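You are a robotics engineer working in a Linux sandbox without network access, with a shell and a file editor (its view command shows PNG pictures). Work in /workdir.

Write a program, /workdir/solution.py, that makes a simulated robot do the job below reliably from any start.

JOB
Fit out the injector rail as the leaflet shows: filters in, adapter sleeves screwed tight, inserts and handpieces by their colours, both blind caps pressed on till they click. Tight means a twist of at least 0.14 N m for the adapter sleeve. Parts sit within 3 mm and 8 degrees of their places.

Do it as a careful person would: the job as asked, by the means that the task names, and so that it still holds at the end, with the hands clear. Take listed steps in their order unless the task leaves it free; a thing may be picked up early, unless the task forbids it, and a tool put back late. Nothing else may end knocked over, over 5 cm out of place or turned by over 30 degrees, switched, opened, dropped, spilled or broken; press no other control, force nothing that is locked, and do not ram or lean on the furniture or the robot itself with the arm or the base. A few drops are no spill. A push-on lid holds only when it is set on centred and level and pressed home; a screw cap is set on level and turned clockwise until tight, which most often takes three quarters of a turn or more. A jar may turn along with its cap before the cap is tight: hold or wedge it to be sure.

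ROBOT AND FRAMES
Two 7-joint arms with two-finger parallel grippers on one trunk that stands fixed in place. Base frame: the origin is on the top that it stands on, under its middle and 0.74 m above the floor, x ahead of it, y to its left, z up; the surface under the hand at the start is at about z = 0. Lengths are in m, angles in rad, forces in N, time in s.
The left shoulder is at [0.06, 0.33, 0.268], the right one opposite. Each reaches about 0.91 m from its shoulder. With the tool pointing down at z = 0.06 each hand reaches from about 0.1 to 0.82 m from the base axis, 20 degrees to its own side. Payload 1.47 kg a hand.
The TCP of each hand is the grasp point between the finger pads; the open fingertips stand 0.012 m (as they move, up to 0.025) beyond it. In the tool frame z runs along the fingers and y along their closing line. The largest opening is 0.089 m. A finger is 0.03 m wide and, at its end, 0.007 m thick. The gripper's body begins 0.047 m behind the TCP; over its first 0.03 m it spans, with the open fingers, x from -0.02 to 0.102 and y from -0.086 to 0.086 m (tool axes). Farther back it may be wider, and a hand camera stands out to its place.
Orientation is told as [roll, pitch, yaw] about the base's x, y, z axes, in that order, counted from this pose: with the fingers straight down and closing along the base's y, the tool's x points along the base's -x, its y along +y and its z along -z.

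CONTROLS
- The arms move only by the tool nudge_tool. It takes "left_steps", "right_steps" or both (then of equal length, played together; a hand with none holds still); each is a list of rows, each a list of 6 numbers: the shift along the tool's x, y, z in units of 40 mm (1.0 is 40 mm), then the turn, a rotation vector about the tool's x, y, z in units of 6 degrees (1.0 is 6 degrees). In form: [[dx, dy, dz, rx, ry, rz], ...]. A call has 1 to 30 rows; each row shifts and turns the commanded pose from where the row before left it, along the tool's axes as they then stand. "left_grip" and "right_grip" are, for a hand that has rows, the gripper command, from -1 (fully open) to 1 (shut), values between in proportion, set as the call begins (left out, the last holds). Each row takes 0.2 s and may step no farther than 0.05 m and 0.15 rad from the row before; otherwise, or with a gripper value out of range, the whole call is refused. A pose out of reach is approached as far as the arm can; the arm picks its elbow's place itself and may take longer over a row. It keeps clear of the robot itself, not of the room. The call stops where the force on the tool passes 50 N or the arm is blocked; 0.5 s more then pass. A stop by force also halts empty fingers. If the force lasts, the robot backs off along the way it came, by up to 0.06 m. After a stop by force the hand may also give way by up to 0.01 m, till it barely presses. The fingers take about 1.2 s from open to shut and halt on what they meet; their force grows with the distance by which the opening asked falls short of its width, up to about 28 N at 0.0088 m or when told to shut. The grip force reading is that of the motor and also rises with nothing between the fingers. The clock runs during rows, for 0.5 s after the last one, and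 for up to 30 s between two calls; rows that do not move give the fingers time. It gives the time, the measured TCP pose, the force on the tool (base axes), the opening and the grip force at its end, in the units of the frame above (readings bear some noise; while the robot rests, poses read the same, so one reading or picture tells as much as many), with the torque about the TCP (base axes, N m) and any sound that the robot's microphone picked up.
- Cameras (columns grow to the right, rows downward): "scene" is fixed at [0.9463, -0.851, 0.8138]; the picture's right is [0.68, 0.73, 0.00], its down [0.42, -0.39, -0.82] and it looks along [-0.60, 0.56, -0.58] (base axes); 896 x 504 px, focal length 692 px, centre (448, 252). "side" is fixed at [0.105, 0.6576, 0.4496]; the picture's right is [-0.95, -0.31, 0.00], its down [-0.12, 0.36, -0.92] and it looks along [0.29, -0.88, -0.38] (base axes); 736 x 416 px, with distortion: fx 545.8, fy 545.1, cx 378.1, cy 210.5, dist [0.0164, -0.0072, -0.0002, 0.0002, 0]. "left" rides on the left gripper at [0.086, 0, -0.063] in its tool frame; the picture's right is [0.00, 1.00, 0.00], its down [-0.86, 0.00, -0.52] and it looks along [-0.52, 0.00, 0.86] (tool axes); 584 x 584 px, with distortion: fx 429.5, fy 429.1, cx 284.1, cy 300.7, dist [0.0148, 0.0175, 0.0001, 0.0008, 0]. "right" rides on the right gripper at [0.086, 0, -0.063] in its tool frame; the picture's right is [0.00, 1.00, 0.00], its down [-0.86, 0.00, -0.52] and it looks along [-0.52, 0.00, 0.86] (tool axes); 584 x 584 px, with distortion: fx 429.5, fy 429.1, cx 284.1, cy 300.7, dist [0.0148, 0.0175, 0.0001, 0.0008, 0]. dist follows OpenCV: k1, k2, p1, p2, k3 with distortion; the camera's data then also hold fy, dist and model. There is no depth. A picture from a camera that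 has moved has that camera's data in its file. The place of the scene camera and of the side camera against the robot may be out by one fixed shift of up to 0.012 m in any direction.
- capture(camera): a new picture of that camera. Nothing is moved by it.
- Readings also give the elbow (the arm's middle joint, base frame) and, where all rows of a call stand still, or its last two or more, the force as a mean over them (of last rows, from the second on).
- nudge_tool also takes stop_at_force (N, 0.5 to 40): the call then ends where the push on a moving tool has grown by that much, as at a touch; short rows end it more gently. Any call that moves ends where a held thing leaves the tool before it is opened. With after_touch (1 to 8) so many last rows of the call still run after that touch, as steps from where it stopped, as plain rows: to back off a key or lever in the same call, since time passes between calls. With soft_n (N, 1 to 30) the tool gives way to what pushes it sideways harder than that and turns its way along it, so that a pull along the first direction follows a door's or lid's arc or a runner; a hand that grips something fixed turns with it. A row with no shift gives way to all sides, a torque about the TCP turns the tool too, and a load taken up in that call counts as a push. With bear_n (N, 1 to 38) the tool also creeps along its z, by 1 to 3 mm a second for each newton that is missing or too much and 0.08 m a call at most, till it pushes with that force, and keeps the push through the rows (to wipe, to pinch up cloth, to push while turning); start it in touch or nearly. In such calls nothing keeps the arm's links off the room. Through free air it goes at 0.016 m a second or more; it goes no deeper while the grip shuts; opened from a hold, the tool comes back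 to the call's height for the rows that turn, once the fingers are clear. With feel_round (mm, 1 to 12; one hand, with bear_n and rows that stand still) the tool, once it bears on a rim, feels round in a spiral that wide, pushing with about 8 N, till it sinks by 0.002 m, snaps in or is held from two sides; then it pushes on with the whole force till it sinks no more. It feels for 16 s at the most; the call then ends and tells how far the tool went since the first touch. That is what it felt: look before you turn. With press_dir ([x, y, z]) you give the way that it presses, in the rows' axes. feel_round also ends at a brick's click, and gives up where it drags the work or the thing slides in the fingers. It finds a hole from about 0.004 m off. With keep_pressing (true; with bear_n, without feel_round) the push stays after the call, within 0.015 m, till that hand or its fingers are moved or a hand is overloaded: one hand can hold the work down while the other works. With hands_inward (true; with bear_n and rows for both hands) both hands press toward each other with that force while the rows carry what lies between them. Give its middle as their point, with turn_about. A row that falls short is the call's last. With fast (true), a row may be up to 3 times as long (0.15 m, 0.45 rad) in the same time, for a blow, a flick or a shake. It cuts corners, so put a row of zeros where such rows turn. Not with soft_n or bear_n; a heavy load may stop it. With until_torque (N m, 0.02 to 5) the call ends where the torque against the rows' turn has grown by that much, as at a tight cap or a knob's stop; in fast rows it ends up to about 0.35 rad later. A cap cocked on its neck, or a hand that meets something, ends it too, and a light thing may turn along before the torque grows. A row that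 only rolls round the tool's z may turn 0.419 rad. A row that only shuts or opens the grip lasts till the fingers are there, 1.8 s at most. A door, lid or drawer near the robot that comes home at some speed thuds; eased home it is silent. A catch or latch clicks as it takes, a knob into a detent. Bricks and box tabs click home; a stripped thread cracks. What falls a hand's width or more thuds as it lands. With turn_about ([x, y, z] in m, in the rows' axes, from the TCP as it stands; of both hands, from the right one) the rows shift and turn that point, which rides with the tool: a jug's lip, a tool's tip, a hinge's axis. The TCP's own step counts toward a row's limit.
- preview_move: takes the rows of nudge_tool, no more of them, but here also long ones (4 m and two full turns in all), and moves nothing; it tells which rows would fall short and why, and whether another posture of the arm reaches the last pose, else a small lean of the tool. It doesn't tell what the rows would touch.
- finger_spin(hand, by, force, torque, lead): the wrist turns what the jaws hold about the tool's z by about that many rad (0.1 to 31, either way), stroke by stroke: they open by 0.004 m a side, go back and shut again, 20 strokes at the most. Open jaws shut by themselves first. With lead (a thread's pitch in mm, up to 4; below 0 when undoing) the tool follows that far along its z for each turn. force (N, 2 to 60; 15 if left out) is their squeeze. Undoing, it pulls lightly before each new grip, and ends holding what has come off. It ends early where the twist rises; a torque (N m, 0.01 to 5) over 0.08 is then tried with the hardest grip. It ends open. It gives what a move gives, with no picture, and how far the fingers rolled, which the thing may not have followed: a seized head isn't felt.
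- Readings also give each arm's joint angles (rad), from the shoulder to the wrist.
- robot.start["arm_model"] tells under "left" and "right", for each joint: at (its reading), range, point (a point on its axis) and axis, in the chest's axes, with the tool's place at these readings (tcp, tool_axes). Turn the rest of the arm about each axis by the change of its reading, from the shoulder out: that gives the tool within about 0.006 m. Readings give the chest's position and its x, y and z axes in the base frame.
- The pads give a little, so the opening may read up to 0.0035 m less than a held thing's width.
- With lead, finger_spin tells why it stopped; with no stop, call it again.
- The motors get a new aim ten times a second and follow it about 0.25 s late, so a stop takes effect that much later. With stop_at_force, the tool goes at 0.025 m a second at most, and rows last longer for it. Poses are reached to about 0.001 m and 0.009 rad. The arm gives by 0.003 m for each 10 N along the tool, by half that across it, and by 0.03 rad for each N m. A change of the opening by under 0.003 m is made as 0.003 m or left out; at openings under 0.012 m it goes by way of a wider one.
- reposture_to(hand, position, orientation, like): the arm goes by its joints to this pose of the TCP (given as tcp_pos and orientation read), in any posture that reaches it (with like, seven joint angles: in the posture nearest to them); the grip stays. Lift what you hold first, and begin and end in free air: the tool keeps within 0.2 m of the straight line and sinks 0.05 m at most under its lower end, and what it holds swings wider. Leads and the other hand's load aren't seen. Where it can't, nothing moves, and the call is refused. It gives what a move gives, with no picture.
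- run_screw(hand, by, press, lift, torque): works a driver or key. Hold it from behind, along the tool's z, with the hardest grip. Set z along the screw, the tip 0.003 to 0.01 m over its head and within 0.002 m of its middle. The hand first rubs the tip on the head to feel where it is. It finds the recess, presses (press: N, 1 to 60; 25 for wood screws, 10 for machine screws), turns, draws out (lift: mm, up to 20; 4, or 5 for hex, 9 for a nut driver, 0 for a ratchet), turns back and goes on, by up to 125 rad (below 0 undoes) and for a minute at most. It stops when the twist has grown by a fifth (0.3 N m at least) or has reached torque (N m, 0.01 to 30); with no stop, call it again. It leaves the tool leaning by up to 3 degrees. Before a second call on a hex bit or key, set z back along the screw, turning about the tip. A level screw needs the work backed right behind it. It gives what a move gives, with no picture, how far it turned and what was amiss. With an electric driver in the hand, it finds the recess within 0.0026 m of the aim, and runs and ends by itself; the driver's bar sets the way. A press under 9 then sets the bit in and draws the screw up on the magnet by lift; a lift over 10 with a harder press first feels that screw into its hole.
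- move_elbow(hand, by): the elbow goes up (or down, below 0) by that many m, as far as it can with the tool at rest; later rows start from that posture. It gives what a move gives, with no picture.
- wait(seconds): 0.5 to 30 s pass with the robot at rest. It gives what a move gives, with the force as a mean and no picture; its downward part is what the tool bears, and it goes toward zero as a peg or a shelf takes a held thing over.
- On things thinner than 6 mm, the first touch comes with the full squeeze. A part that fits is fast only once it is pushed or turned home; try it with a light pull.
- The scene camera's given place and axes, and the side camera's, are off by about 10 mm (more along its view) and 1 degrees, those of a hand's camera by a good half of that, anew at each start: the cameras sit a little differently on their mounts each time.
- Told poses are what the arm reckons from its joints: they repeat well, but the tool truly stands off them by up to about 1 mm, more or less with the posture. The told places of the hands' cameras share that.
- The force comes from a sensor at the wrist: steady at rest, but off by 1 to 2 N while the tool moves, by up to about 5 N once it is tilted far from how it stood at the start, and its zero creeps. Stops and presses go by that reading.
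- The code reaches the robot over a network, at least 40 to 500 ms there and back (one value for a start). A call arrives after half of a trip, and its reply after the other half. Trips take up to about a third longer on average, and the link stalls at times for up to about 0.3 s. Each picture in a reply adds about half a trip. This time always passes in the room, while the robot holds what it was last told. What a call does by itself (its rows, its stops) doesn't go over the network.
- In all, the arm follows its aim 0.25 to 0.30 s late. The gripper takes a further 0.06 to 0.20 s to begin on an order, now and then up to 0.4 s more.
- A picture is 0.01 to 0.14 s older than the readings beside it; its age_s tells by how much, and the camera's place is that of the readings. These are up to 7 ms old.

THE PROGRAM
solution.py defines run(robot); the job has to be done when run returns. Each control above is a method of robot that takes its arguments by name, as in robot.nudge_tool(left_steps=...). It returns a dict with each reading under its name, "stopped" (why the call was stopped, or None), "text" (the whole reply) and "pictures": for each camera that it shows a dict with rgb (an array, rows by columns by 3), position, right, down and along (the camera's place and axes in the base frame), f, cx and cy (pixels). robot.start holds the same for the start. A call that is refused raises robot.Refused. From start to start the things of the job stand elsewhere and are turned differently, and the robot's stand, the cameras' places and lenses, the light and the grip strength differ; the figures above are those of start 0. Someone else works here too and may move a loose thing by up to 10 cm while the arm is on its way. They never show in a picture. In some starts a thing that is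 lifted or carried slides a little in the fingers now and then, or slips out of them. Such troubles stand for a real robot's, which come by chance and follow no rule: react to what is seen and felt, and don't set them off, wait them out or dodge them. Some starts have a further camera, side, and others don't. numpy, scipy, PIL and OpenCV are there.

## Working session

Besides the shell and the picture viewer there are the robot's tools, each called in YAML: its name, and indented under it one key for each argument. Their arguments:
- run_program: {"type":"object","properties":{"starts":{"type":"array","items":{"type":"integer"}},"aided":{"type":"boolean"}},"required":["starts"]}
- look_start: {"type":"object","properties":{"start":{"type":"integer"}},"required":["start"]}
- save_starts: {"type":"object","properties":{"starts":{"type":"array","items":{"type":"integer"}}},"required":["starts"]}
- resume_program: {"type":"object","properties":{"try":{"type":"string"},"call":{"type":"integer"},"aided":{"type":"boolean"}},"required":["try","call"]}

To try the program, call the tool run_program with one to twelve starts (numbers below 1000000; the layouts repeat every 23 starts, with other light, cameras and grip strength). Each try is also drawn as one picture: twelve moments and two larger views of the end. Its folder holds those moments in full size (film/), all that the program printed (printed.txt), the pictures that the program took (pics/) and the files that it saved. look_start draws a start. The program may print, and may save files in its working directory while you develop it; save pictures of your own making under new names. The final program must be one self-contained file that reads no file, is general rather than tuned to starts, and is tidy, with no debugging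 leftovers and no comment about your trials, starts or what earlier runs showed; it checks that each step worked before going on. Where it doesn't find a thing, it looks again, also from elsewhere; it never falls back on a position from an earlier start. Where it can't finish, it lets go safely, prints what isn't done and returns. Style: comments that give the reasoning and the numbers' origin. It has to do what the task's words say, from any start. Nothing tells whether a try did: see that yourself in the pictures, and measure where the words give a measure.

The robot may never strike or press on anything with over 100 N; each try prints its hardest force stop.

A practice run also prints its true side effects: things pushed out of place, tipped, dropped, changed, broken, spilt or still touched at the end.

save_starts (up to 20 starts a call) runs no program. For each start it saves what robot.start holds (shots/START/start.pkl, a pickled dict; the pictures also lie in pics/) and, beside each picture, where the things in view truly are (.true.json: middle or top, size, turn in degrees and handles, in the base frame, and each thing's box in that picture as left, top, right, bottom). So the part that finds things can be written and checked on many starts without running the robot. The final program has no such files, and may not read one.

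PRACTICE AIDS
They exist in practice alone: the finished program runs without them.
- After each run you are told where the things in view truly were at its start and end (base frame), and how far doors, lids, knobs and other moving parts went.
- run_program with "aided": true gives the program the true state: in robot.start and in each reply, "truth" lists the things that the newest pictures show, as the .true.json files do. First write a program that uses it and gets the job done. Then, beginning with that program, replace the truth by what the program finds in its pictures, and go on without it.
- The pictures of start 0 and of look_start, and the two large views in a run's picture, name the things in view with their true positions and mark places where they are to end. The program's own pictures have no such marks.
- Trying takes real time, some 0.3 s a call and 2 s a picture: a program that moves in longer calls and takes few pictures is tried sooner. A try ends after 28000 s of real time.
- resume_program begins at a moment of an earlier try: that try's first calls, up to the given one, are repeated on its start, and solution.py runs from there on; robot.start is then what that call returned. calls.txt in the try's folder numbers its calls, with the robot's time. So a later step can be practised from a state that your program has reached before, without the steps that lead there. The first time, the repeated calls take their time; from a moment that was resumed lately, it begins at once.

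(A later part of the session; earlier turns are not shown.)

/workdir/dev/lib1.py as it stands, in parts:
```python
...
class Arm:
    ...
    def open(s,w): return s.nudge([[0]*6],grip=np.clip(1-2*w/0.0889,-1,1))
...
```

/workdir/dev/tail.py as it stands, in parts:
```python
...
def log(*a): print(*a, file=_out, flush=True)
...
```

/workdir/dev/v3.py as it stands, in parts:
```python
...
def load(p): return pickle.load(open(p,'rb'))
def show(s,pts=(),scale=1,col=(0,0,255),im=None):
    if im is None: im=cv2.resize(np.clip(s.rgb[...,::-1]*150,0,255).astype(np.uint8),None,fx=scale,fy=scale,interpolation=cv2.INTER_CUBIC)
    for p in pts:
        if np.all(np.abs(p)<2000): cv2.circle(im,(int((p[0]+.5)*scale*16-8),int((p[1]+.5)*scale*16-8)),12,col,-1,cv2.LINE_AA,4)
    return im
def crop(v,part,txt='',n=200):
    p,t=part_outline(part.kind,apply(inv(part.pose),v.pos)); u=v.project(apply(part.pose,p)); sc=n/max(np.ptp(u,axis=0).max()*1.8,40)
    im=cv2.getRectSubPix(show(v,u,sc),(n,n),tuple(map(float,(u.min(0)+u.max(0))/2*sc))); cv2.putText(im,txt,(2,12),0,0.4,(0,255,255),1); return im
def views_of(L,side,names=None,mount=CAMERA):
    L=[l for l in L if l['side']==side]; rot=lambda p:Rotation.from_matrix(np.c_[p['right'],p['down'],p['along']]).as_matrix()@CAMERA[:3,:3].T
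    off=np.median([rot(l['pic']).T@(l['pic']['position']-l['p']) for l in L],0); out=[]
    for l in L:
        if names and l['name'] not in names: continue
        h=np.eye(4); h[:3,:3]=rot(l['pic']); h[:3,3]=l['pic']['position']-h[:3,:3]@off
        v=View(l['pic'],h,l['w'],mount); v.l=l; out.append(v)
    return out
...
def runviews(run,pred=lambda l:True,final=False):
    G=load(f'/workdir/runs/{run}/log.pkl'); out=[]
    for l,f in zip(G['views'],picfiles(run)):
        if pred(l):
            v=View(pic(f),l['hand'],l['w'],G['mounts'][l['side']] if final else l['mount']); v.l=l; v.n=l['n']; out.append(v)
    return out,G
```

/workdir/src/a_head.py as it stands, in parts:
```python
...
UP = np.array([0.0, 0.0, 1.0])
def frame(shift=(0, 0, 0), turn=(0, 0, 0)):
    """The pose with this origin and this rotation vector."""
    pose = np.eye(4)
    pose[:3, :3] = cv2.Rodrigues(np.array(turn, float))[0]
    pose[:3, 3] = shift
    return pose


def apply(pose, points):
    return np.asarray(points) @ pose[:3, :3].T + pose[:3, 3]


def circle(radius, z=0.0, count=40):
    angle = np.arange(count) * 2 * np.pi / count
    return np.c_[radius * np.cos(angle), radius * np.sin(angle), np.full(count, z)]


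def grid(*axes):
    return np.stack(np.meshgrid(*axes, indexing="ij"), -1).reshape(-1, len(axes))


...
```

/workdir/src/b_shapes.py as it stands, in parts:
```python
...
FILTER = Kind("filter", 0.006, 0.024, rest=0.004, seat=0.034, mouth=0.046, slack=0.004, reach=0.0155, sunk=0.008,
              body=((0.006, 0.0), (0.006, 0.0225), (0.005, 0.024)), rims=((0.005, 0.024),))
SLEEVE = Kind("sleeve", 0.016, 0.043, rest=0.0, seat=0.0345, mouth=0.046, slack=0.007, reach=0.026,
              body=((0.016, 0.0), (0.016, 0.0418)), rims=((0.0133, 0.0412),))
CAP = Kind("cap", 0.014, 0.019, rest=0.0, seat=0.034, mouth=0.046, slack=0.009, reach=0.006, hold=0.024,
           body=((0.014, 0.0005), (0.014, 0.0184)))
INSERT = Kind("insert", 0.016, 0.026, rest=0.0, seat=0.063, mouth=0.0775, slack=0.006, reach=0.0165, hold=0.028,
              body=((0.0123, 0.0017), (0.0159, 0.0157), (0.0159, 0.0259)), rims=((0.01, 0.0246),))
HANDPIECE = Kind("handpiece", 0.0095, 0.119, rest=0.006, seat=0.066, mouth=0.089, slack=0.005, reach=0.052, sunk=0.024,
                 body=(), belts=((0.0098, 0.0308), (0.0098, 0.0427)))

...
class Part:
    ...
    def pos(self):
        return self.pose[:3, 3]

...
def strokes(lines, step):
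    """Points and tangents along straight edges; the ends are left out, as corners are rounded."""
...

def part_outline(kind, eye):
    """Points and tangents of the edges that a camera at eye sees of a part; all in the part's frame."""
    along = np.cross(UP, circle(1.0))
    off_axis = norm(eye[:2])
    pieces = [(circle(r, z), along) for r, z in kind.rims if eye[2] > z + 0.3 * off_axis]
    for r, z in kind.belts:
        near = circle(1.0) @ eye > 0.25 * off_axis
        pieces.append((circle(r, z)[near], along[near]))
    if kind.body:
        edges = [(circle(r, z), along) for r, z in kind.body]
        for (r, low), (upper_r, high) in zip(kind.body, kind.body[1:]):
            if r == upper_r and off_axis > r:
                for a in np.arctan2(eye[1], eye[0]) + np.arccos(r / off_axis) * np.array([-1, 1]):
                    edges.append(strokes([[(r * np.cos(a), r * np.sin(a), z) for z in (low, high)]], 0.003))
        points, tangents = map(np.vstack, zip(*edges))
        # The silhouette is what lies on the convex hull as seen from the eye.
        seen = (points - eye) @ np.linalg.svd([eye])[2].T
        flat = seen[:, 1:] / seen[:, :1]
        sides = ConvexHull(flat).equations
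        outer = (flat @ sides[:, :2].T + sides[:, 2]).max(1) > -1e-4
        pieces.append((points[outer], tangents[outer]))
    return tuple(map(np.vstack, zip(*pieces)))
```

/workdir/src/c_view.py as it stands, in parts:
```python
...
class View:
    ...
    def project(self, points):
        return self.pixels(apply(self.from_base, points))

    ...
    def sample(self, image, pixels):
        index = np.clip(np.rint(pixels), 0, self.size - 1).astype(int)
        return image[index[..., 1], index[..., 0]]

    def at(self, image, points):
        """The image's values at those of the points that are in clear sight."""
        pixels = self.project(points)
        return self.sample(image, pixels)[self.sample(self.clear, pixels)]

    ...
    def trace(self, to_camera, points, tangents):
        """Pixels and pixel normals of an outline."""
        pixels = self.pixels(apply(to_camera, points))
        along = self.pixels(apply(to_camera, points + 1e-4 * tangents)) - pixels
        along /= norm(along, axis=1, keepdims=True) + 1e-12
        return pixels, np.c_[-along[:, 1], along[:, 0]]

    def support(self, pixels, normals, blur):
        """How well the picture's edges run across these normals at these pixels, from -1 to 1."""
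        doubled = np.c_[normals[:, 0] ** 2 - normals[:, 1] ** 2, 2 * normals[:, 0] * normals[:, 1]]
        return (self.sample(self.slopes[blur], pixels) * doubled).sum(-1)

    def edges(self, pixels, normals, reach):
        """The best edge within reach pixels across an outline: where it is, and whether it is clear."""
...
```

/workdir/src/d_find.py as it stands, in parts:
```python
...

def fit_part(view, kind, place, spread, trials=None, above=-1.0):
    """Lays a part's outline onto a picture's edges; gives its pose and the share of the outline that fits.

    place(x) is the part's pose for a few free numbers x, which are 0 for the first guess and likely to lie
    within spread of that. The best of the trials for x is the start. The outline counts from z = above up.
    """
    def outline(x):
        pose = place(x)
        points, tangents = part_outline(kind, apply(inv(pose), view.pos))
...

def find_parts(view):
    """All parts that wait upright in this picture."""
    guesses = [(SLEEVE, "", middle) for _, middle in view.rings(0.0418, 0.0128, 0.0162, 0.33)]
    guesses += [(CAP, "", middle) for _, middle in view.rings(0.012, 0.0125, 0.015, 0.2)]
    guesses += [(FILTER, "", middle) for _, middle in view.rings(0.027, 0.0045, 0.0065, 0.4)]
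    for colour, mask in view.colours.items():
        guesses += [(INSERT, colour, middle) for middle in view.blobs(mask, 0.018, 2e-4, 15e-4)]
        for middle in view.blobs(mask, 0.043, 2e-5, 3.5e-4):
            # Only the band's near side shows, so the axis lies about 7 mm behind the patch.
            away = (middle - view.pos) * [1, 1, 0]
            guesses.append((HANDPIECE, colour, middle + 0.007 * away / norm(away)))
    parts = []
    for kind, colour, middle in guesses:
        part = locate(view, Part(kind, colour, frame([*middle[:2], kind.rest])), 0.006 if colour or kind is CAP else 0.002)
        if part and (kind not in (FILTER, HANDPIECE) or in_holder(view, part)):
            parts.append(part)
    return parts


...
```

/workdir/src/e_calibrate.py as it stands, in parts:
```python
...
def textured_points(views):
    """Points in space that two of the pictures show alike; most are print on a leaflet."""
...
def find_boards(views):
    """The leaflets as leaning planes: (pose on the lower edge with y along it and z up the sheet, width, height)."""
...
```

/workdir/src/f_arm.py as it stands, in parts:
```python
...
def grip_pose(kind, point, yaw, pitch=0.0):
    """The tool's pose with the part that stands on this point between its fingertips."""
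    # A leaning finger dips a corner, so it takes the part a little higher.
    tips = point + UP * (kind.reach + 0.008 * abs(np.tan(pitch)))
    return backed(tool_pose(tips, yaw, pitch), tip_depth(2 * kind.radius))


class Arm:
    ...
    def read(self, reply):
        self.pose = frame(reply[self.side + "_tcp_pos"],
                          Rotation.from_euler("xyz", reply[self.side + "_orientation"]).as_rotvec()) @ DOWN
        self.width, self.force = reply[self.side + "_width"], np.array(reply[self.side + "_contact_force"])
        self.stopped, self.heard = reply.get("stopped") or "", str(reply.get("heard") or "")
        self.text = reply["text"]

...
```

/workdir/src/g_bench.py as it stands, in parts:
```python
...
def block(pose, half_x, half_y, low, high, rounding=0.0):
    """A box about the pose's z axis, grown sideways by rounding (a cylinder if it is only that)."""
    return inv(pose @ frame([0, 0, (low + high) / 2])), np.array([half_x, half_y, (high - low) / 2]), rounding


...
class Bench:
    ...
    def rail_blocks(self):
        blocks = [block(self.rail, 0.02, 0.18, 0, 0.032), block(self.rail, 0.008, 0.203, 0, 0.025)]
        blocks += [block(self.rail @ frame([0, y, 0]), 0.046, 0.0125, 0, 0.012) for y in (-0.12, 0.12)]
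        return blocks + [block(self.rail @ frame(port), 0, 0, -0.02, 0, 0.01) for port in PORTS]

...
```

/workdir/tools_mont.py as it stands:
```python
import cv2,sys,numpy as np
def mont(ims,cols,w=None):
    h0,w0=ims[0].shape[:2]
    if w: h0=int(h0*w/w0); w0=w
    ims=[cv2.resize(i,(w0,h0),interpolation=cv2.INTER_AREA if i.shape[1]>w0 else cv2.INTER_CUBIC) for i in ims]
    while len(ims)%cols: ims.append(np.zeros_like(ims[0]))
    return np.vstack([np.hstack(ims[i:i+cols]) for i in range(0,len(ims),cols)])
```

View /workdir/tmp/m0.png

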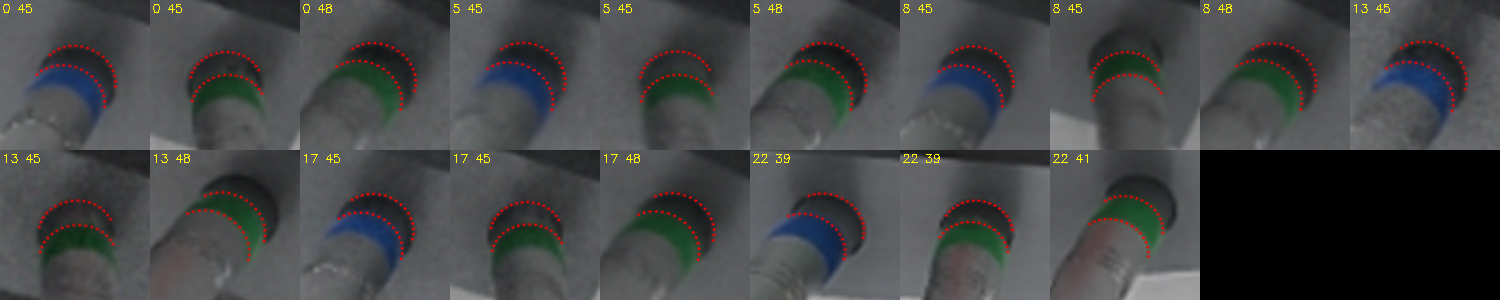

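```bash
cd /workdir/dev; cat > t13.py <<'E'
from v3 import *
MO=load('/workdir/tmp/mounts.pkl'); L=load('/workdir/runs/008_start0/log.pkl'); ims=[]
V=views_of(L,'right',['h_hover','h_grip'],MO[0,'right'])
for i,(col,y) in enumerate((('red',-0.389),('blue',-0.493),('green',-0.337),('yellow',-0.441))):
  for v in V[2*i:2*i+2]:
    p=frame([0.385,y,0.006]); eye=apply(inv(p),v.pos); d=eye[:2]/norm(eye[:2])
    zs=np.arange(0.02,0.06,0.0002); pts=np.c_[np.tile(d*0.0097,(len(zs),1)),zs]; m=v.sample(v.colours[col],v.project(apply(p,pts)))
    print(col,v.l['name'],zs[m].min().round(4),zs[m].max().round(4))
    ims.append(crop(v,Part(HANDPIECE,col,p),col,240))
V=views_of(L,'right',['h_lift','h_port'],MO[0,'right'])
for v in V: ims.append(show(v)[220:500,150:430])
cv2.imwrite('/workdir/tmp/m0.png',mont(ims,8))
E
python3 t13.py
```

```text
red h_hover 0.033 0.0444
red h_grip 0.0306 0.0424
blue h_hover 0.0306 0.043
blue h_grip 0.0306 0.0424
green h_hover 0.0326 0.0428
green h_grip 0.031 0.042
yellow h_hover 0.0306 0.0442
yellow h_grip 0.0308 0.0432
```

View /workdir/tmp/m0.png

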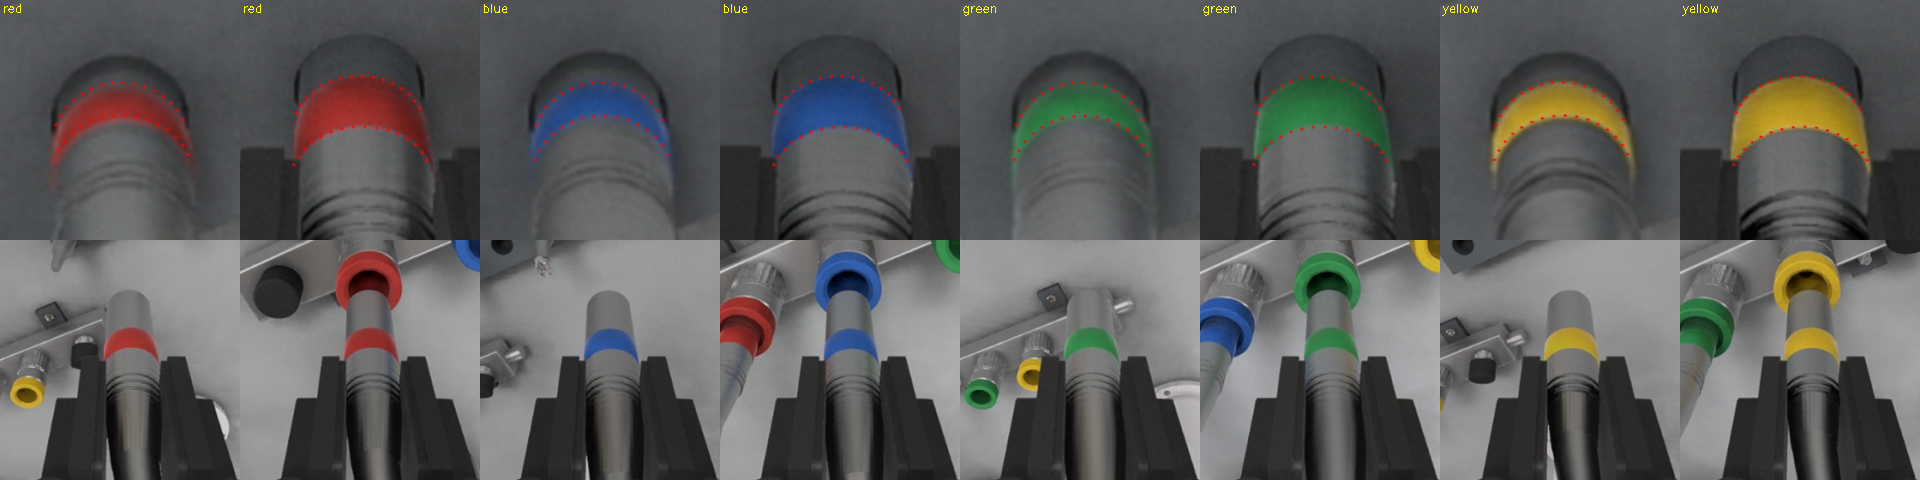

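```bash
cd /workdir; python3 - <<'E'
p='src/b_shapes.py'; s=open(p).read()
s=s.replace("body=(), belts=((0.0098, 0.0308), (0.0098, 0.0427)))","body=(), belts=((0.0095, 0.0), (0.0098, 0.0308), (0.0098, 0.0427)))")
a=s.index("def part_outline")
s=s[:a]+'''def part_outline(kind, eye):
    """Points and tangents of the edges that a camera at eye sees of a part; all in the part's frame."""
    along = np.cross(UP, circle(1.0))
    off_axis = norm(eye[:2])

    def sides(circles):
        """The two lines where the sight grazes each straight stretch between these circles."""
        return [strokes([[(r * np.cos(a), r * np.sin(a), z) for z in (low, high)]], 0.003)
                for (r, low), (upper_r, high) in zip(circles, circles[1:]) if abs(r - upper_r) < 0.001 and off_axis > r
                for a in np.arctan2(eye[1], eye[0]) + np.arccos(r / off_axis) * np.array([-1, 1])]

    near = circle(1.0) @ eye > 0.25 * off_axis
    pieces = [(circle(r, z), along) for r, z in kind.rims if eye[2] > z + 0.3 * off_axis]
    pieces += [(circle(r, z)[near], along[near]) for r, z in kind.belts] + sides(kind.belts)
    if kind.body:
        points, tangents = map(np.vstack, zip(*[(circle(r, z), along) for r, z in kind.body], *sides(kind.body)))
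        # The silhouette is what lies on the convex hull as seen from the eye.
        seen = (points - eye) @ np.linalg.svd([eye])[2].T
        flat = seen[:, 1:] / seen[:, :1]
        faces = ConvexHull(flat).equations
        outer = (flat @ faces[:, :2].T + faces[:, 2]).max(1) > -1e-4
        pieces.append((points[outer], tangents[outer]))
    return tuple(map(np.vstack, zip(*pieces)))
'''
open(p,'w').write(s)

p='src/d_find.py'; s=open(p).read()
a=s.index("def fit_part"); b=s.index("def find_parts")
s=s[:a]+'''def face_of(view, part):
    """Points on the part that show its own colour: on its top, or on the near side of a handpiece's band."""
    kind = part.kind
    if kind is HANDPIECE:
        band = np.vstack([circle(kind.radius, z, 20) for z in (0.034, 0.037, 0.04)])
        return band[band[:, :2] @ apply(inv(part.pose), view.pos)[:2] > 0]
    return circle(kind.radius * (0.85 if kind is INSERT else 0.6), kind.height)


def fit_part(view, part, moved, spread, trials=None, above=-1.0):
    """The part with its outline laid onto the picture's edges; its score is the share of the outline that fits.

    moved(x) is its pose for a few free numbers x, which are 0 for the pose it has and likely to lie within
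    spread of that. The best of the trials for x is the start. The outline counts from z = above up.
    """
    x = np.zeros(len(spread))
    for reach in (3, 2, 1.5) if trials is None else (None, 3, 2, 1.5):
        points, tangents = part_outline(part.kind, apply(inv(moved(x)), view.pos))
        shown = view.sample(view.clear, view.project(apply(moved(x), points))) & (points[:, 2] > above)
        points, tangents = points[shown], tangents[shown]
        if len(points) < 10:
            return Part(part.kind, part.colour, part.pose)
        pixels, normals = view.trace(view.from_base @ moved(x), points, tangents)
        if reach is None:
            poses, face = [moved(trial) for trial in trials], face_of(view, part)
            merit = view.support(view.project([apply(pose, points) for pose in poses]), normals, 1.5).mean(1)
            if part.colour:
                merit += view.sample(view.colours[part.colour], view.project([apply(pose, face) for pose in poses])).mean(1)
            x = trials[merit.argmax()]
            continue
        found, clear = view.edges(pixels, normals, reach)

        def misfit(y):
            return ((view.project(apply(moved(y), points)) - found) * normals).sum(1)[clear]

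        x = least_squares(lambda y: np.r_[misfit(y) / 0.5, y / spread], x, loss="cauchy", x_scale=spread).x
    pixels, normals = view.trace(view.from_base @ moved(x), points, tangents)
    fits = (abs(misfit(x)) < 1) & (view.support(pixels, normals, 0.5)[clear] > 0.2)
    return Part(part.kind, part.colour, moved(x), float(fits.sum() / len(points)))


def looks_like(view, part):
    """Whether the part's outline fits well enough and its colours in the picture are those of its kind."""
    kind, face = part.kind, apply(part.pose, face_of(view, part))
    grey = view.at(view.grey, face)
    if part.score < 0.45 or len(grey) < 0.3 * len(face):
        return False
    if part.colour:
        return view.at(view.colours[part.colour], face).mean() > (0.5 if kind is HANDPIECE else 0.8)
    if view.at(view.vivid, face).mean() > 0.3:
        return False
    if kind is CAP:
        return np.percentile(grey, 90) < 0.5
    if kind is FILTER:
        return np.percentile(grey, 10) > 0.75
    rim = view.at(view.grey, apply(part.pose, circle(0.0148, kind.height)))
    return len(rim) > 10 and np.percentile(rim, 75) > 0.65


def locate(view, part, within):
    """The upright part as this picture shows it, if it stands within that distance of where it is thought to be."""
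    kind = part.kind
    step = max(0.001, 1.5 * norm(part.pos - view.pos) / view.lens[0, 0])
    span = np.linspace(-within, within, 1 + 2 * int(np.ceil(within / step)))
    fitted = part.pos[2] > 0.02
    hidden = kind.mouth - kind.seat if fitted and kind not in (SLEEVE, CAP) else kind.sunk
    seen = fit_part(view, part, lambda x: frame([x[0], x[1], 0]) @ part.pose, [0.01, 0.01], grid(span, span), hidden)
    # On the grey bench a cap shows nearly all of its outline, other black things up to 0.7 of it.
    return seen if looks_like(view, seen) and (fitted or kind is not CAP or seen.score > 0.75) else None


def see_held(view, part):
    """The held part as it sits now, or None: it may have slid between the pads or swung about them."""
    pads = view.hand @ frame(apply(inv(view.hand) @ part.pose, UP * part.kind.reach))

    def moved(x):
        return pads @ frame([x[0], 0, x[1]], [0, x[2], 0]) @ inv(pads) @ part.pose

    spread = [0.001, 0.001, 0.02]
    seen = fit_part(view, part, moved, spread)
    if seen.score < 0.8 or not looks_like(view, seen):
        trials = grid(np.arange(-0.008, 0.0081, 0.001), np.arange(-0.008, 0.0121, 0.001), np.arange(-0.3, 0.31, 0.06))
        other = fit_part(view, part, moved, 3 * np.array(spread), trials)
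        if looks_like(view, other) and (other.score > seen.score + 0.1 or not looks_like(view, seen)):
            seen = other
    return seen if looks_like(view, seen) else None


'''+s[b:]
a=s.index("        if part and (kind not"); 
s=s[:a]+'''        if part and in_its_place(view, part):
            parts.append(part)
    return parts


def in_its_place(view, part):
    """Whether grey lies round the part, dark grey for those in holders: teeth and printed pictures have none."""
    radius, top = {FILTER: (0.012, 0.012), HANDPIECE: (0.018, 0.03)}.get(part.kind, (0.024, 0.0))
    round_it = circle(radius, top) + part.pos * [1, 1, 0]
    fitting = view.at((view.grey < (0.72 if part.kind.sunk else 9)) & ~view.vivid, round_it)
    return len(fitting) > 20 and fitting.mean() > 0.55
'''
open(p,'w').write(s)

p='src/g_bench.py'; s=open(p).read()
s=s.replace("block(self.rail, 0.008, 0.203, 0, 0.025)]","block(self.rail @ frame([0, -0.19, 0]), 0.008, 0.013, 0, 0.025)]")
open(p,'w').write(s)
E
cd dev; cat > t14.py <<'E'
from v3 import *
MO=load('/workdir/tmp/mounts.pkl'); ims=[]
for run in ('007','008'):
    L=load(f'/workdir/runs/{run}_start0/log.pkl')
    for side in ('left','right'):
        cols=iter(['red','red','blue','blue','green','green','yellow','yellow'])
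        for v in views_of(L,side,['f_lift','f_port','s_lift','s_port','h_lift','h_port'],MO[0,side]):
            n=v.l['name']; kind={'f':FILTER,'s':SLEEVE,'h':HANDPIECE}[n[0]]; col=next(cols) if kind is HANDPIECE else ''
            held=inv(grip_pose(kind,np.zeros(3),0)); out=[]
            for d in ([0,0,0],[0.002,0.003,0],[-0.002,-0.004,0.1]):
                t0=time.time(); p=see_held(v,Part(kind,col,v.hand@frame([d[0],0,d[1]])@held@frame(turn=[0,d[2],0])))
                if p is None: out.append('None'); continue
                h=inv(held)@inv(v.hand)@p.pose; out.append(f"{h[0,3]*1e3:5.1f} {h[2,3]*1e3:5.1f} {np.degrees(h[0,2]):5.1f} s{p.score:.2f}")
                if not any(d): ims.append(crop(v,p,n,160))
            print(run,n,' | '.join(out),round(time.time()-t0,1))
cv2.imwrite('/workdir/tmp/m0.png',mont(ims,12))
E
python3 t14.py
```

```text
007 f_lift None | None | None 0.1
007 f_port None | None | None 0.1
007 f_lift None | None | None 0.1
007 f_port None | None | None 0.1
007 f_lift None | None | None 0.1
007 f_port None | None | None 0.1
007 f_lift None | None | None 0.1
007 f_port None | None | None 0.1
007 s_lift   0.8  -1.8   0.3 s0.56 |   0.9  -1.9   0.4 s0.57 |   0.4  -0.2  -3.3 s0.57 0.1
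007 s_port   1.0  -1.9   0.2 s0.71 |   1.1  -1.9   0.2 s0.70 |   1.1  -1.9   0.2 s0.70 0.1
007 s_lift   1.0  -4.1   0.7 s0.67 |   1.1  -3.3  -3.0 s0.62 |   0.6  -3.1   0.1 s0.73 0.1
007 s_port   0.9  -3.4  -0.0 s0.61 |   0.9  -3.4  -0.0 s0.58 |   0.9  -3.4  -0.0 s0.58 0.1
008 s_lift   0.9  -3.0   0.1 s0.82 |   0.9  -1.8  -3.5 s0.78 |   0.9  -2.5  -1.6 s0.87 0.1
008 s_port   0.9  -1.9  -3.6 s0.66 |   0.9  -1.9  -3.6 s0.69 |   1.0  -2.9  -1.2 s0.61 0.1
008 s_lift   1.2  -8.1   0.2 s0.60 |  -0.8  -3.9   0.2 s0.51 |   0.9  -7.3  -0.3 s0.69 0.1
008 s_port   1.3  -8.0  -0.2 s0.64 |   1.2  -7.9  -0.3 s0.62 |   1.2  -7.6  -0.5 s0.66 0.1
008 h_lift   0.5   0.7  -1.7 s0.87 |   0.2   1.3  -1.9 s0.88 |   0.2   1.4  -1.9 s0.88 0.1
008 h_port   0.8  -0.1  -1.3 s0.86 |   0.7   0.2  -1.4 s0.86 |   0.6   0.4  -1.5 s0.87 0.1
008 h_lift   0.8   0.6  -1.3 s0.92 |   0.6   1.1  -1.5 s0.92 |   0.5   1.1  -1.5 s0.92 0.1
008 h_port   0.8   0.4  -1.1 s0.92 |   0.7   0.5  -1.2 s0.92 |   0.7   0.6  -1.2 s0.92 0.1
008 h_lift   0.1  -0.7   0.1 s0.57 |   1.9  -1.8  -1.3 s0.62 |   1.5  -1.0  -1.5 s0.55 0.1
008 h_port   0.6   0.4  -1.6 s0.81 |   0.0   1.5  -1.9 s0.84 |  -0.1   1.7  -1.9 s0.84 0.1
008 h_lift  -0.9   3.2  -2.1 s0.76 |  -0.9   3.4  -2.2 s0.76 |  -1.0   3.6  -2.2 s0.76 0.1
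008 h_port  -0.7   2.8  -1.9 s0.76 |  -0.8   3.0  -2.0 s0.76 |  -0.8   3.1  -2.0 s0.76 0.1
numpy/_core/fromnumeric.py:3860: RuntimeWarning: Mean of empty slice.
  return _methods._mean(a, axis=axis, dtype=dtype,
numpy/_core/_methods.py:144: RuntimeWarning: invalid value encountered in scalar divide
  ret = ret.dtype.type(ret / rcount)
```

View /workdir/tmp/m0.png

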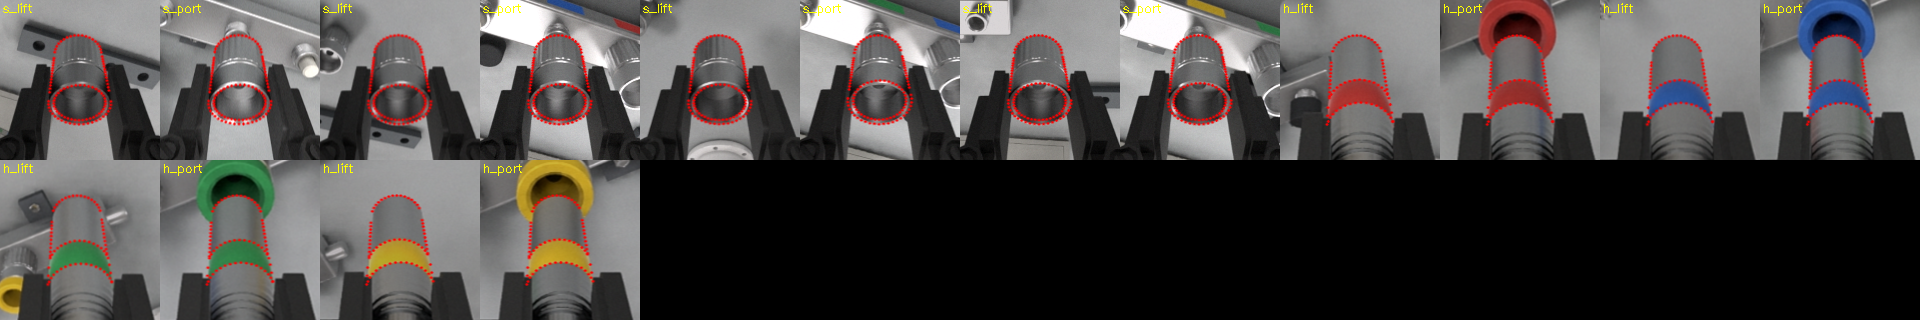

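```bash
cd /workdir/dev; cat > t15.py <<'E'
from v3 import *
MO=load('/workdir/tmp/mounts.pkl'); ims=[]
L=load(f'/workdir/runs/007_start0/log.pkl')
for v in views_of(L,'left',['f_lift','f_port','f_done'],MO[0,'left'])[:6]:
    held=inv(grip_pose(FILTER,np.zeros(3),0)); part=Part(FILTER,'',v.hand@held)
    p=fit_part(v,part,lambda x:v.hand@frame([x[0],0,x[1]])@held,[0.002,0.002]); face=apply(p.pose,face_of(v,p))
    print(v.width,p.score,(inv(held)@inv(v.hand)@p.pose)[:3,3],v.at(v.grey,face))
    v.rgb[~v.clear,0]+=0.4
    ims.append(crop(v,p,'',320))
cv2.imwrite('/workdir/tmp/m0.png',mont(ims,6))
E
python3 t15.py
```

```text
0.0121 0.7631578947368421 [ 0.0031  0.     -0.0039] [0.3655 0.3389 0.3381 0.3127 0.3089 0.3016 0.301  0.2962 0.2911 0.2784 0.2605 0.268  0.2852 0.2986 0.3088 0.3205 0.3168 0.3235 0.3221 0.3219 0.3294 0.3249 0.3459 0.348
 0.3554 0.3729 0.3825 0.3888 0.3907 0.4117 0.4171 0.4311 0.4254 0.4266 0.4349 0.4341 0.4228 0.4101 0.4021 0.3811]
0.0121 0.8157894736842105 [ 0.003 -0.    -0.004] [0.4692 0.4574 0.4494 0.4495 0.4425 0.4183 0.4107 0.4153 0.4204 0.3998 0.3831 0.3689 0.374  0.3984 0.4049 0.4231 0.4355 0.4301 0.4533 0.449  0.446  0.4454 0.475  0.4724
 0.4801 0.4917 0.5023 0.5195 0.5314 0.529  0.522  0.5335 0.5606 0.5527 0.5353 0.5309 0.5314 0.526  0.5259 0.5033]
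0.0246 0.05102040816326531 [ 0.0015  0.     -0.0002] [1.3098 1.3156 1.3103 1.3146 1.3122 1.3106 1.3245 1.3313 1.3191 1.3098 1.315  1.3155 1.3095 1.3076 1.3154 1.3047 1.2948 1.283  1.2898 1.3079 1.3122 1.3062 1.3285 1.3216
 1.2911 1.296  1.2875 1.2888 1.2955 1.2975 1.2959 1.292  1.2877 1.2925 1.3021 1.2827 1.2883 1.2907 1.2865 1.2919]
0.0121 0.8311688311688312 [ 0.0031  0.     -0.0044] [0.3603 0.3445 0.3212 0.3061 0.2885 0.2696 0.2611 0.2546 0.2346 0.2363 0.2389 0.2513 0.2655 0.2831 0.2805 0.2863 0.2938 0.3031 0.3075 0.3146 0.303  0.3206 0.3038 0.3254
 0.3202 0.3488 0.359  0.3697 0.3924 0.4118 0.4167 0.4161 0.4321 0.4458 0.4416 0.4312 0.4206 0.4016 0.3977 0.3738]
0.0121 0.7631578947368421 [ 0.0023  0.     -0.0034] [0.4603 0.4594 0.438  0.4297 0.4279 0.4036 0.4079 0.4231 0.4067 0.3842 0.3792 0.3866 0.3912 0.3909 0.3932 0.3938 0.3982 0.415  0.4155 0.4135 0.4237 0.4408 0.45   0.4264
 0.4382 0.4498 0.4669 0.4664 0.4715 0.4878 0.4908 0.4696 0.4686 0.4781 0.4921 0.5026 0.4927 0.4859 0.4872 0.4638]
0.0246 0.08080808080808081 [-0.0002  0.      0.    ] [0.8799 1.0423 1.053  1.0596 1.0812 1.0858 1.0879 1.0905 1.1002 1.0851 1.0829 1.0681 1.0426 1.0397 1.0051 0.9104 0.858  0.7854 0.7543 0.6995 0.6394 0.5438 0.282  0.1563
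 0.1411 0.1367 0.1308 0.1345 0.1437 0.1501 0.1432 0.1443 0.1543 0.1625 0.1448 0.1464 0.1553 0.1783 0.2134 0.3637]
```

View /workdir/tmp/m0.png

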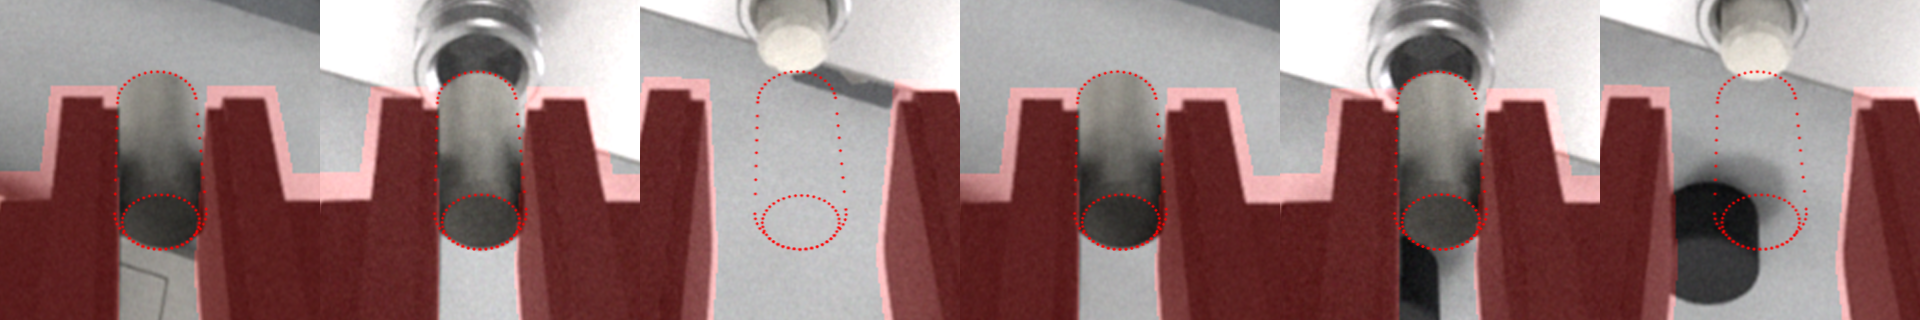

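```bash
cd /workdir; python3 - <<'E'
p='src/d_find.py'; s=open(p).read()
s=s.replace('''        x = least_squares(lambda y: np.r_[misfit(y) / 0.5, y / spread], x, loss="cauchy", x_scale=spread).x
''','''        # Neighbouring points err alike, so the outline counts as eight measurements, each good to half a pixel.
        weight = np.sqrt(8 / len(points))
        x = least_squares(lambda y: np.r_[weight * np.arctan(misfit(y) / 0.5), y / spread], x, x_scale=spread).x
''')
a=s.index("def see_held"); b=s.index("def find_parts")
s=s[:a]+'''def see_held(view, part):
    """The held part as it sits now: it may have slid between the pads or swung about them."""
    pads = view.hand @ frame(apply(inv(view.hand) @ part.pose, UP * part.kind.reach))

    def moved(x):
        return pads @ frame([x[0], 0, x[1]], [0, x[2], 0]) @ inv(pads) @ part.pose

    seen = fit_part(view, part, moved, [0.0005, 0.001, 0.02])
    if seen.score < 0.8:
        trials = grid(np.arange(-0.004, 0.0041, 0.001), np.arange(-0.006, 0.0121, 0.001), np.arange(-0.3, 0.31, 0.06))
        slid = fit_part(view, part, moved, [0.001, 0.005, 0.1], trials)
        if slid.score > seen.score + 0.15:
            seen = slid
    return seen


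'''+s[b:]
open(p,'w').write(s)
E
cd dev; python3 t14.py; cat > t16.py <<'E'
from v3 import *
ims=[]
for s in (0,5,8,13,17,22):
    V,G=runviews(f'010_start{s}',lambda l:'survey_parts' in l['who'])
    P=textured_points(V); im=np.zeros((600,600,3),np.uint8)
    Q=apply(inv(G['rail']),P)
    for q in Q:
        cv2.circle(im,(int(300+q[1]*600),int(100+q[0]*600)),1,(0,255,0) if q[2]>0.01 else (90,90,90),-1)
        cv2.circle(im,(int(200+q[0]*600),int(590-q[2]*600)),1,(0,200,255),-1)
    ims.append(im); print(s,len(P))
    for p,w,h in find_boards(V): print('    board',p[:3,3],'yaw',np.degrees(np.arctan2(p[1,0],p[0,0])).round(1),'lean',np.degrees(np.arccos(p[2,2])).round(1),round(w,3),round(h,3))
cv2.imwrite('/workdir/tmp/m0.png',mont(ims,3))
E
python3 t16.py
```

```text
007 f_lift   1.3  -0.9  -4.3 s0.62 |  -2.6   0.2   3.0 s0.54 |   3.1  -3.7  -0.4 s0.76 0.1
007 f_port   1.2  -1.2  -4.0 s0.62 |  -2.7   0.1   3.7 s0.57 |   3.2  -4.2   0.3 s0.81 0.1
007 f_lift   1.2  -1.5  -4.0 s0.65 |  -0.9   1.1  -2.7 s0.41 |   3.2  -4.6   0.4 s0.83 0.1
007 f_port   0.9  -1.5  -2.7 s0.64 |  -1.0   1.1  -2.3 s0.41 |   2.8  -4.2   0.6 s0.74 0.1
007 f_lift   1.5  -1.2  -4.4 s0.63 |  -2.7   0.1   3.5 s0.56 |   3.5  -4.2  -0.2 s0.79 0.1
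007 f_port   1.2  -1.1  -4.2 s0.59 |  -2.5   0.0   3.4 s0.56 |   3.2  -4.1   0.0 s0.78 0.1
007 f_lift   0.7  -1.3  -2.2 s0.40 |  -2.8  -0.7   3.6 s0.58 |   3.3  -5.1   0.2 s0.75 0.1
007 f_port   1.0  -1.9  -3.9 s0.64 |  -0.1  -0.2  -5.8 s0.62 |   3.1  -5.0   0.2 s0.77 0.1
007 s_lift   0.6  -1.6   0.2 s0.56 |   0.2   0.2  -3.9 s0.51 |   1.1  -3.6   6.7 s0.44 0.1
007 s_port   0.3  -0.8  -0.2 s0.60 |  -0.8  -0.3  -0.7 s0.47 |   4.2  -3.9  -0.8 s0.29 0.1
007 s_lift   0.4  -3.0   0.1 s0.73 |  -0.2  -1.6  -2.2 s0.56 |   0.7  -5.2   7.2 s0.51 0.1
007 s_port   0.5  -3.0  -0.1 s0.67 |  -1.0  -1.6  -1.1 s0.46 |   4.8  -5.8  -1.6 s0.28 0.1
008 s_lift   0.7  -2.7  -0.2 s0.75 |   0.6  -1.6  -3.6 s0.77 |   1.2  -5.0   5.9 s0.52 0.1
008 s_port   1.1  -2.1  -3.5 s0.67 |   0.5  -1.5  -3.6 s0.67 |   1.2  -5.2   6.6 s0.51 0.1
008 s_lift   0.5  -6.5  -0.8 s0.70 |   0.2  -5.2  -4.1 s0.63 |   2.0   4.3   5.6 s0.20 0.1
008 s_port   0.9  -7.0  -0.8 s0.61 |  -1.7  -3.1  -0.2 s0.32 |   1.3  -9.5   6.0 s0.43 0.1
008 h_lift   0.8  -0.4  -1.0 s0.89 |   0.1   1.6  -2.0 s0.90 |   1.6   4.1   6.0 s0.48 0.1
008 h_port   0.8  -0.4  -1.0 s0.86 |   0.1   1.5  -1.8 s0.90 |   1.7   4.0   6.0 s0.55 0.1
008 h_lift   1.0   0.0  -1.0 s0.92 |   0.1   2.0  -1.8 s0.90 |   5.1  -8.1   1.3 s0.73 0.1
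008 h_port   0.9   0.1  -0.9 s0.92 |   0.1   1.8  -1.6 s0.90 |   5.1  -8.1   1.4 s0.72 0.1
008 h_lift  -0.2  -0.4   0.1 s0.58 |  -0.0   1.8  -2.1 s0.63 |   1.7   3.8   5.9 s0.45 0.1
008 h_port   0.6  -0.4  -0.8 s0.74 |  -0.0   1.6  -1.9 s0.84 |   1.7   3.8   5.9 s0.49 0.1
008 h_lift  -0.2  -0.1   0.1 s0.59 |  -0.6   2.2  -1.5 s0.68 |   2.0   4.1   5.7 s0.48 0.1
008 h_port  -0.3  -0.1   0.2 s0.66 |  -0.6   2.1  -1.5 s0.74 |   2.0   4.0   5.7 s0.49 0.1
0 610
    board [ 0.4719 -0.0884  0.    ] yaw -4.9 lean 30.1 0.388 0.145
    board [ 0.2082 -0.1035  0.    ] yaw -10.1 lean 38.8 0.478 0.279
5 454
    board [ 0.4679 -0.1438  0.    ] yaw -9.6 lean 30.6 0.347 0.143
8 538
    board [ 0.4807 -0.1369  0.    ] yaw -1.9 lean 30.2 0.34 0.147
    board [ 0.3795 -0.1888  0.    ] yaw 118.2 lean 18.5 0.587 0.264
    board [ 0.5803 -0.109   0.    ] yaw -176.8 lean 42.3 0.216 0.297
13 730
    board [ 0.4306 -0.1387  0.    ] yaw -1.3 lean 30.3 0.378 0.186
    board [ 0.5143 -0.0839  0.    ] yaw -179.4 lean 37.7 0.223 0.297
    board [ 0.4457 -0.1095  0.    ] yaw -174.2 lean 39.2 0.549 0.383
17 504
    board [ 0.4877 -0.1425  0.    ] yaw 0.3 lean 30.1 0.373 0.142
    board [ 0.3989 -0.1243  0.    ] yaw 177.0 lean 31.2 0.58 0.133
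22 403
    board [ 0.3955 -0.0042  0.    ] yaw -43.1 lean 30.4 0.385 0.144
numpy/_core/fromnumeric.py:3860: RuntimeWarning: Mean of empty slice.
  return _methods._mean(a, axis=axis, dtype=dtype,
numpy/_core/_methods.py:144: RuntimeWarning: invalid value encountered in scalar divide
  ret = ret.dtype.type(ret / rcount)
```

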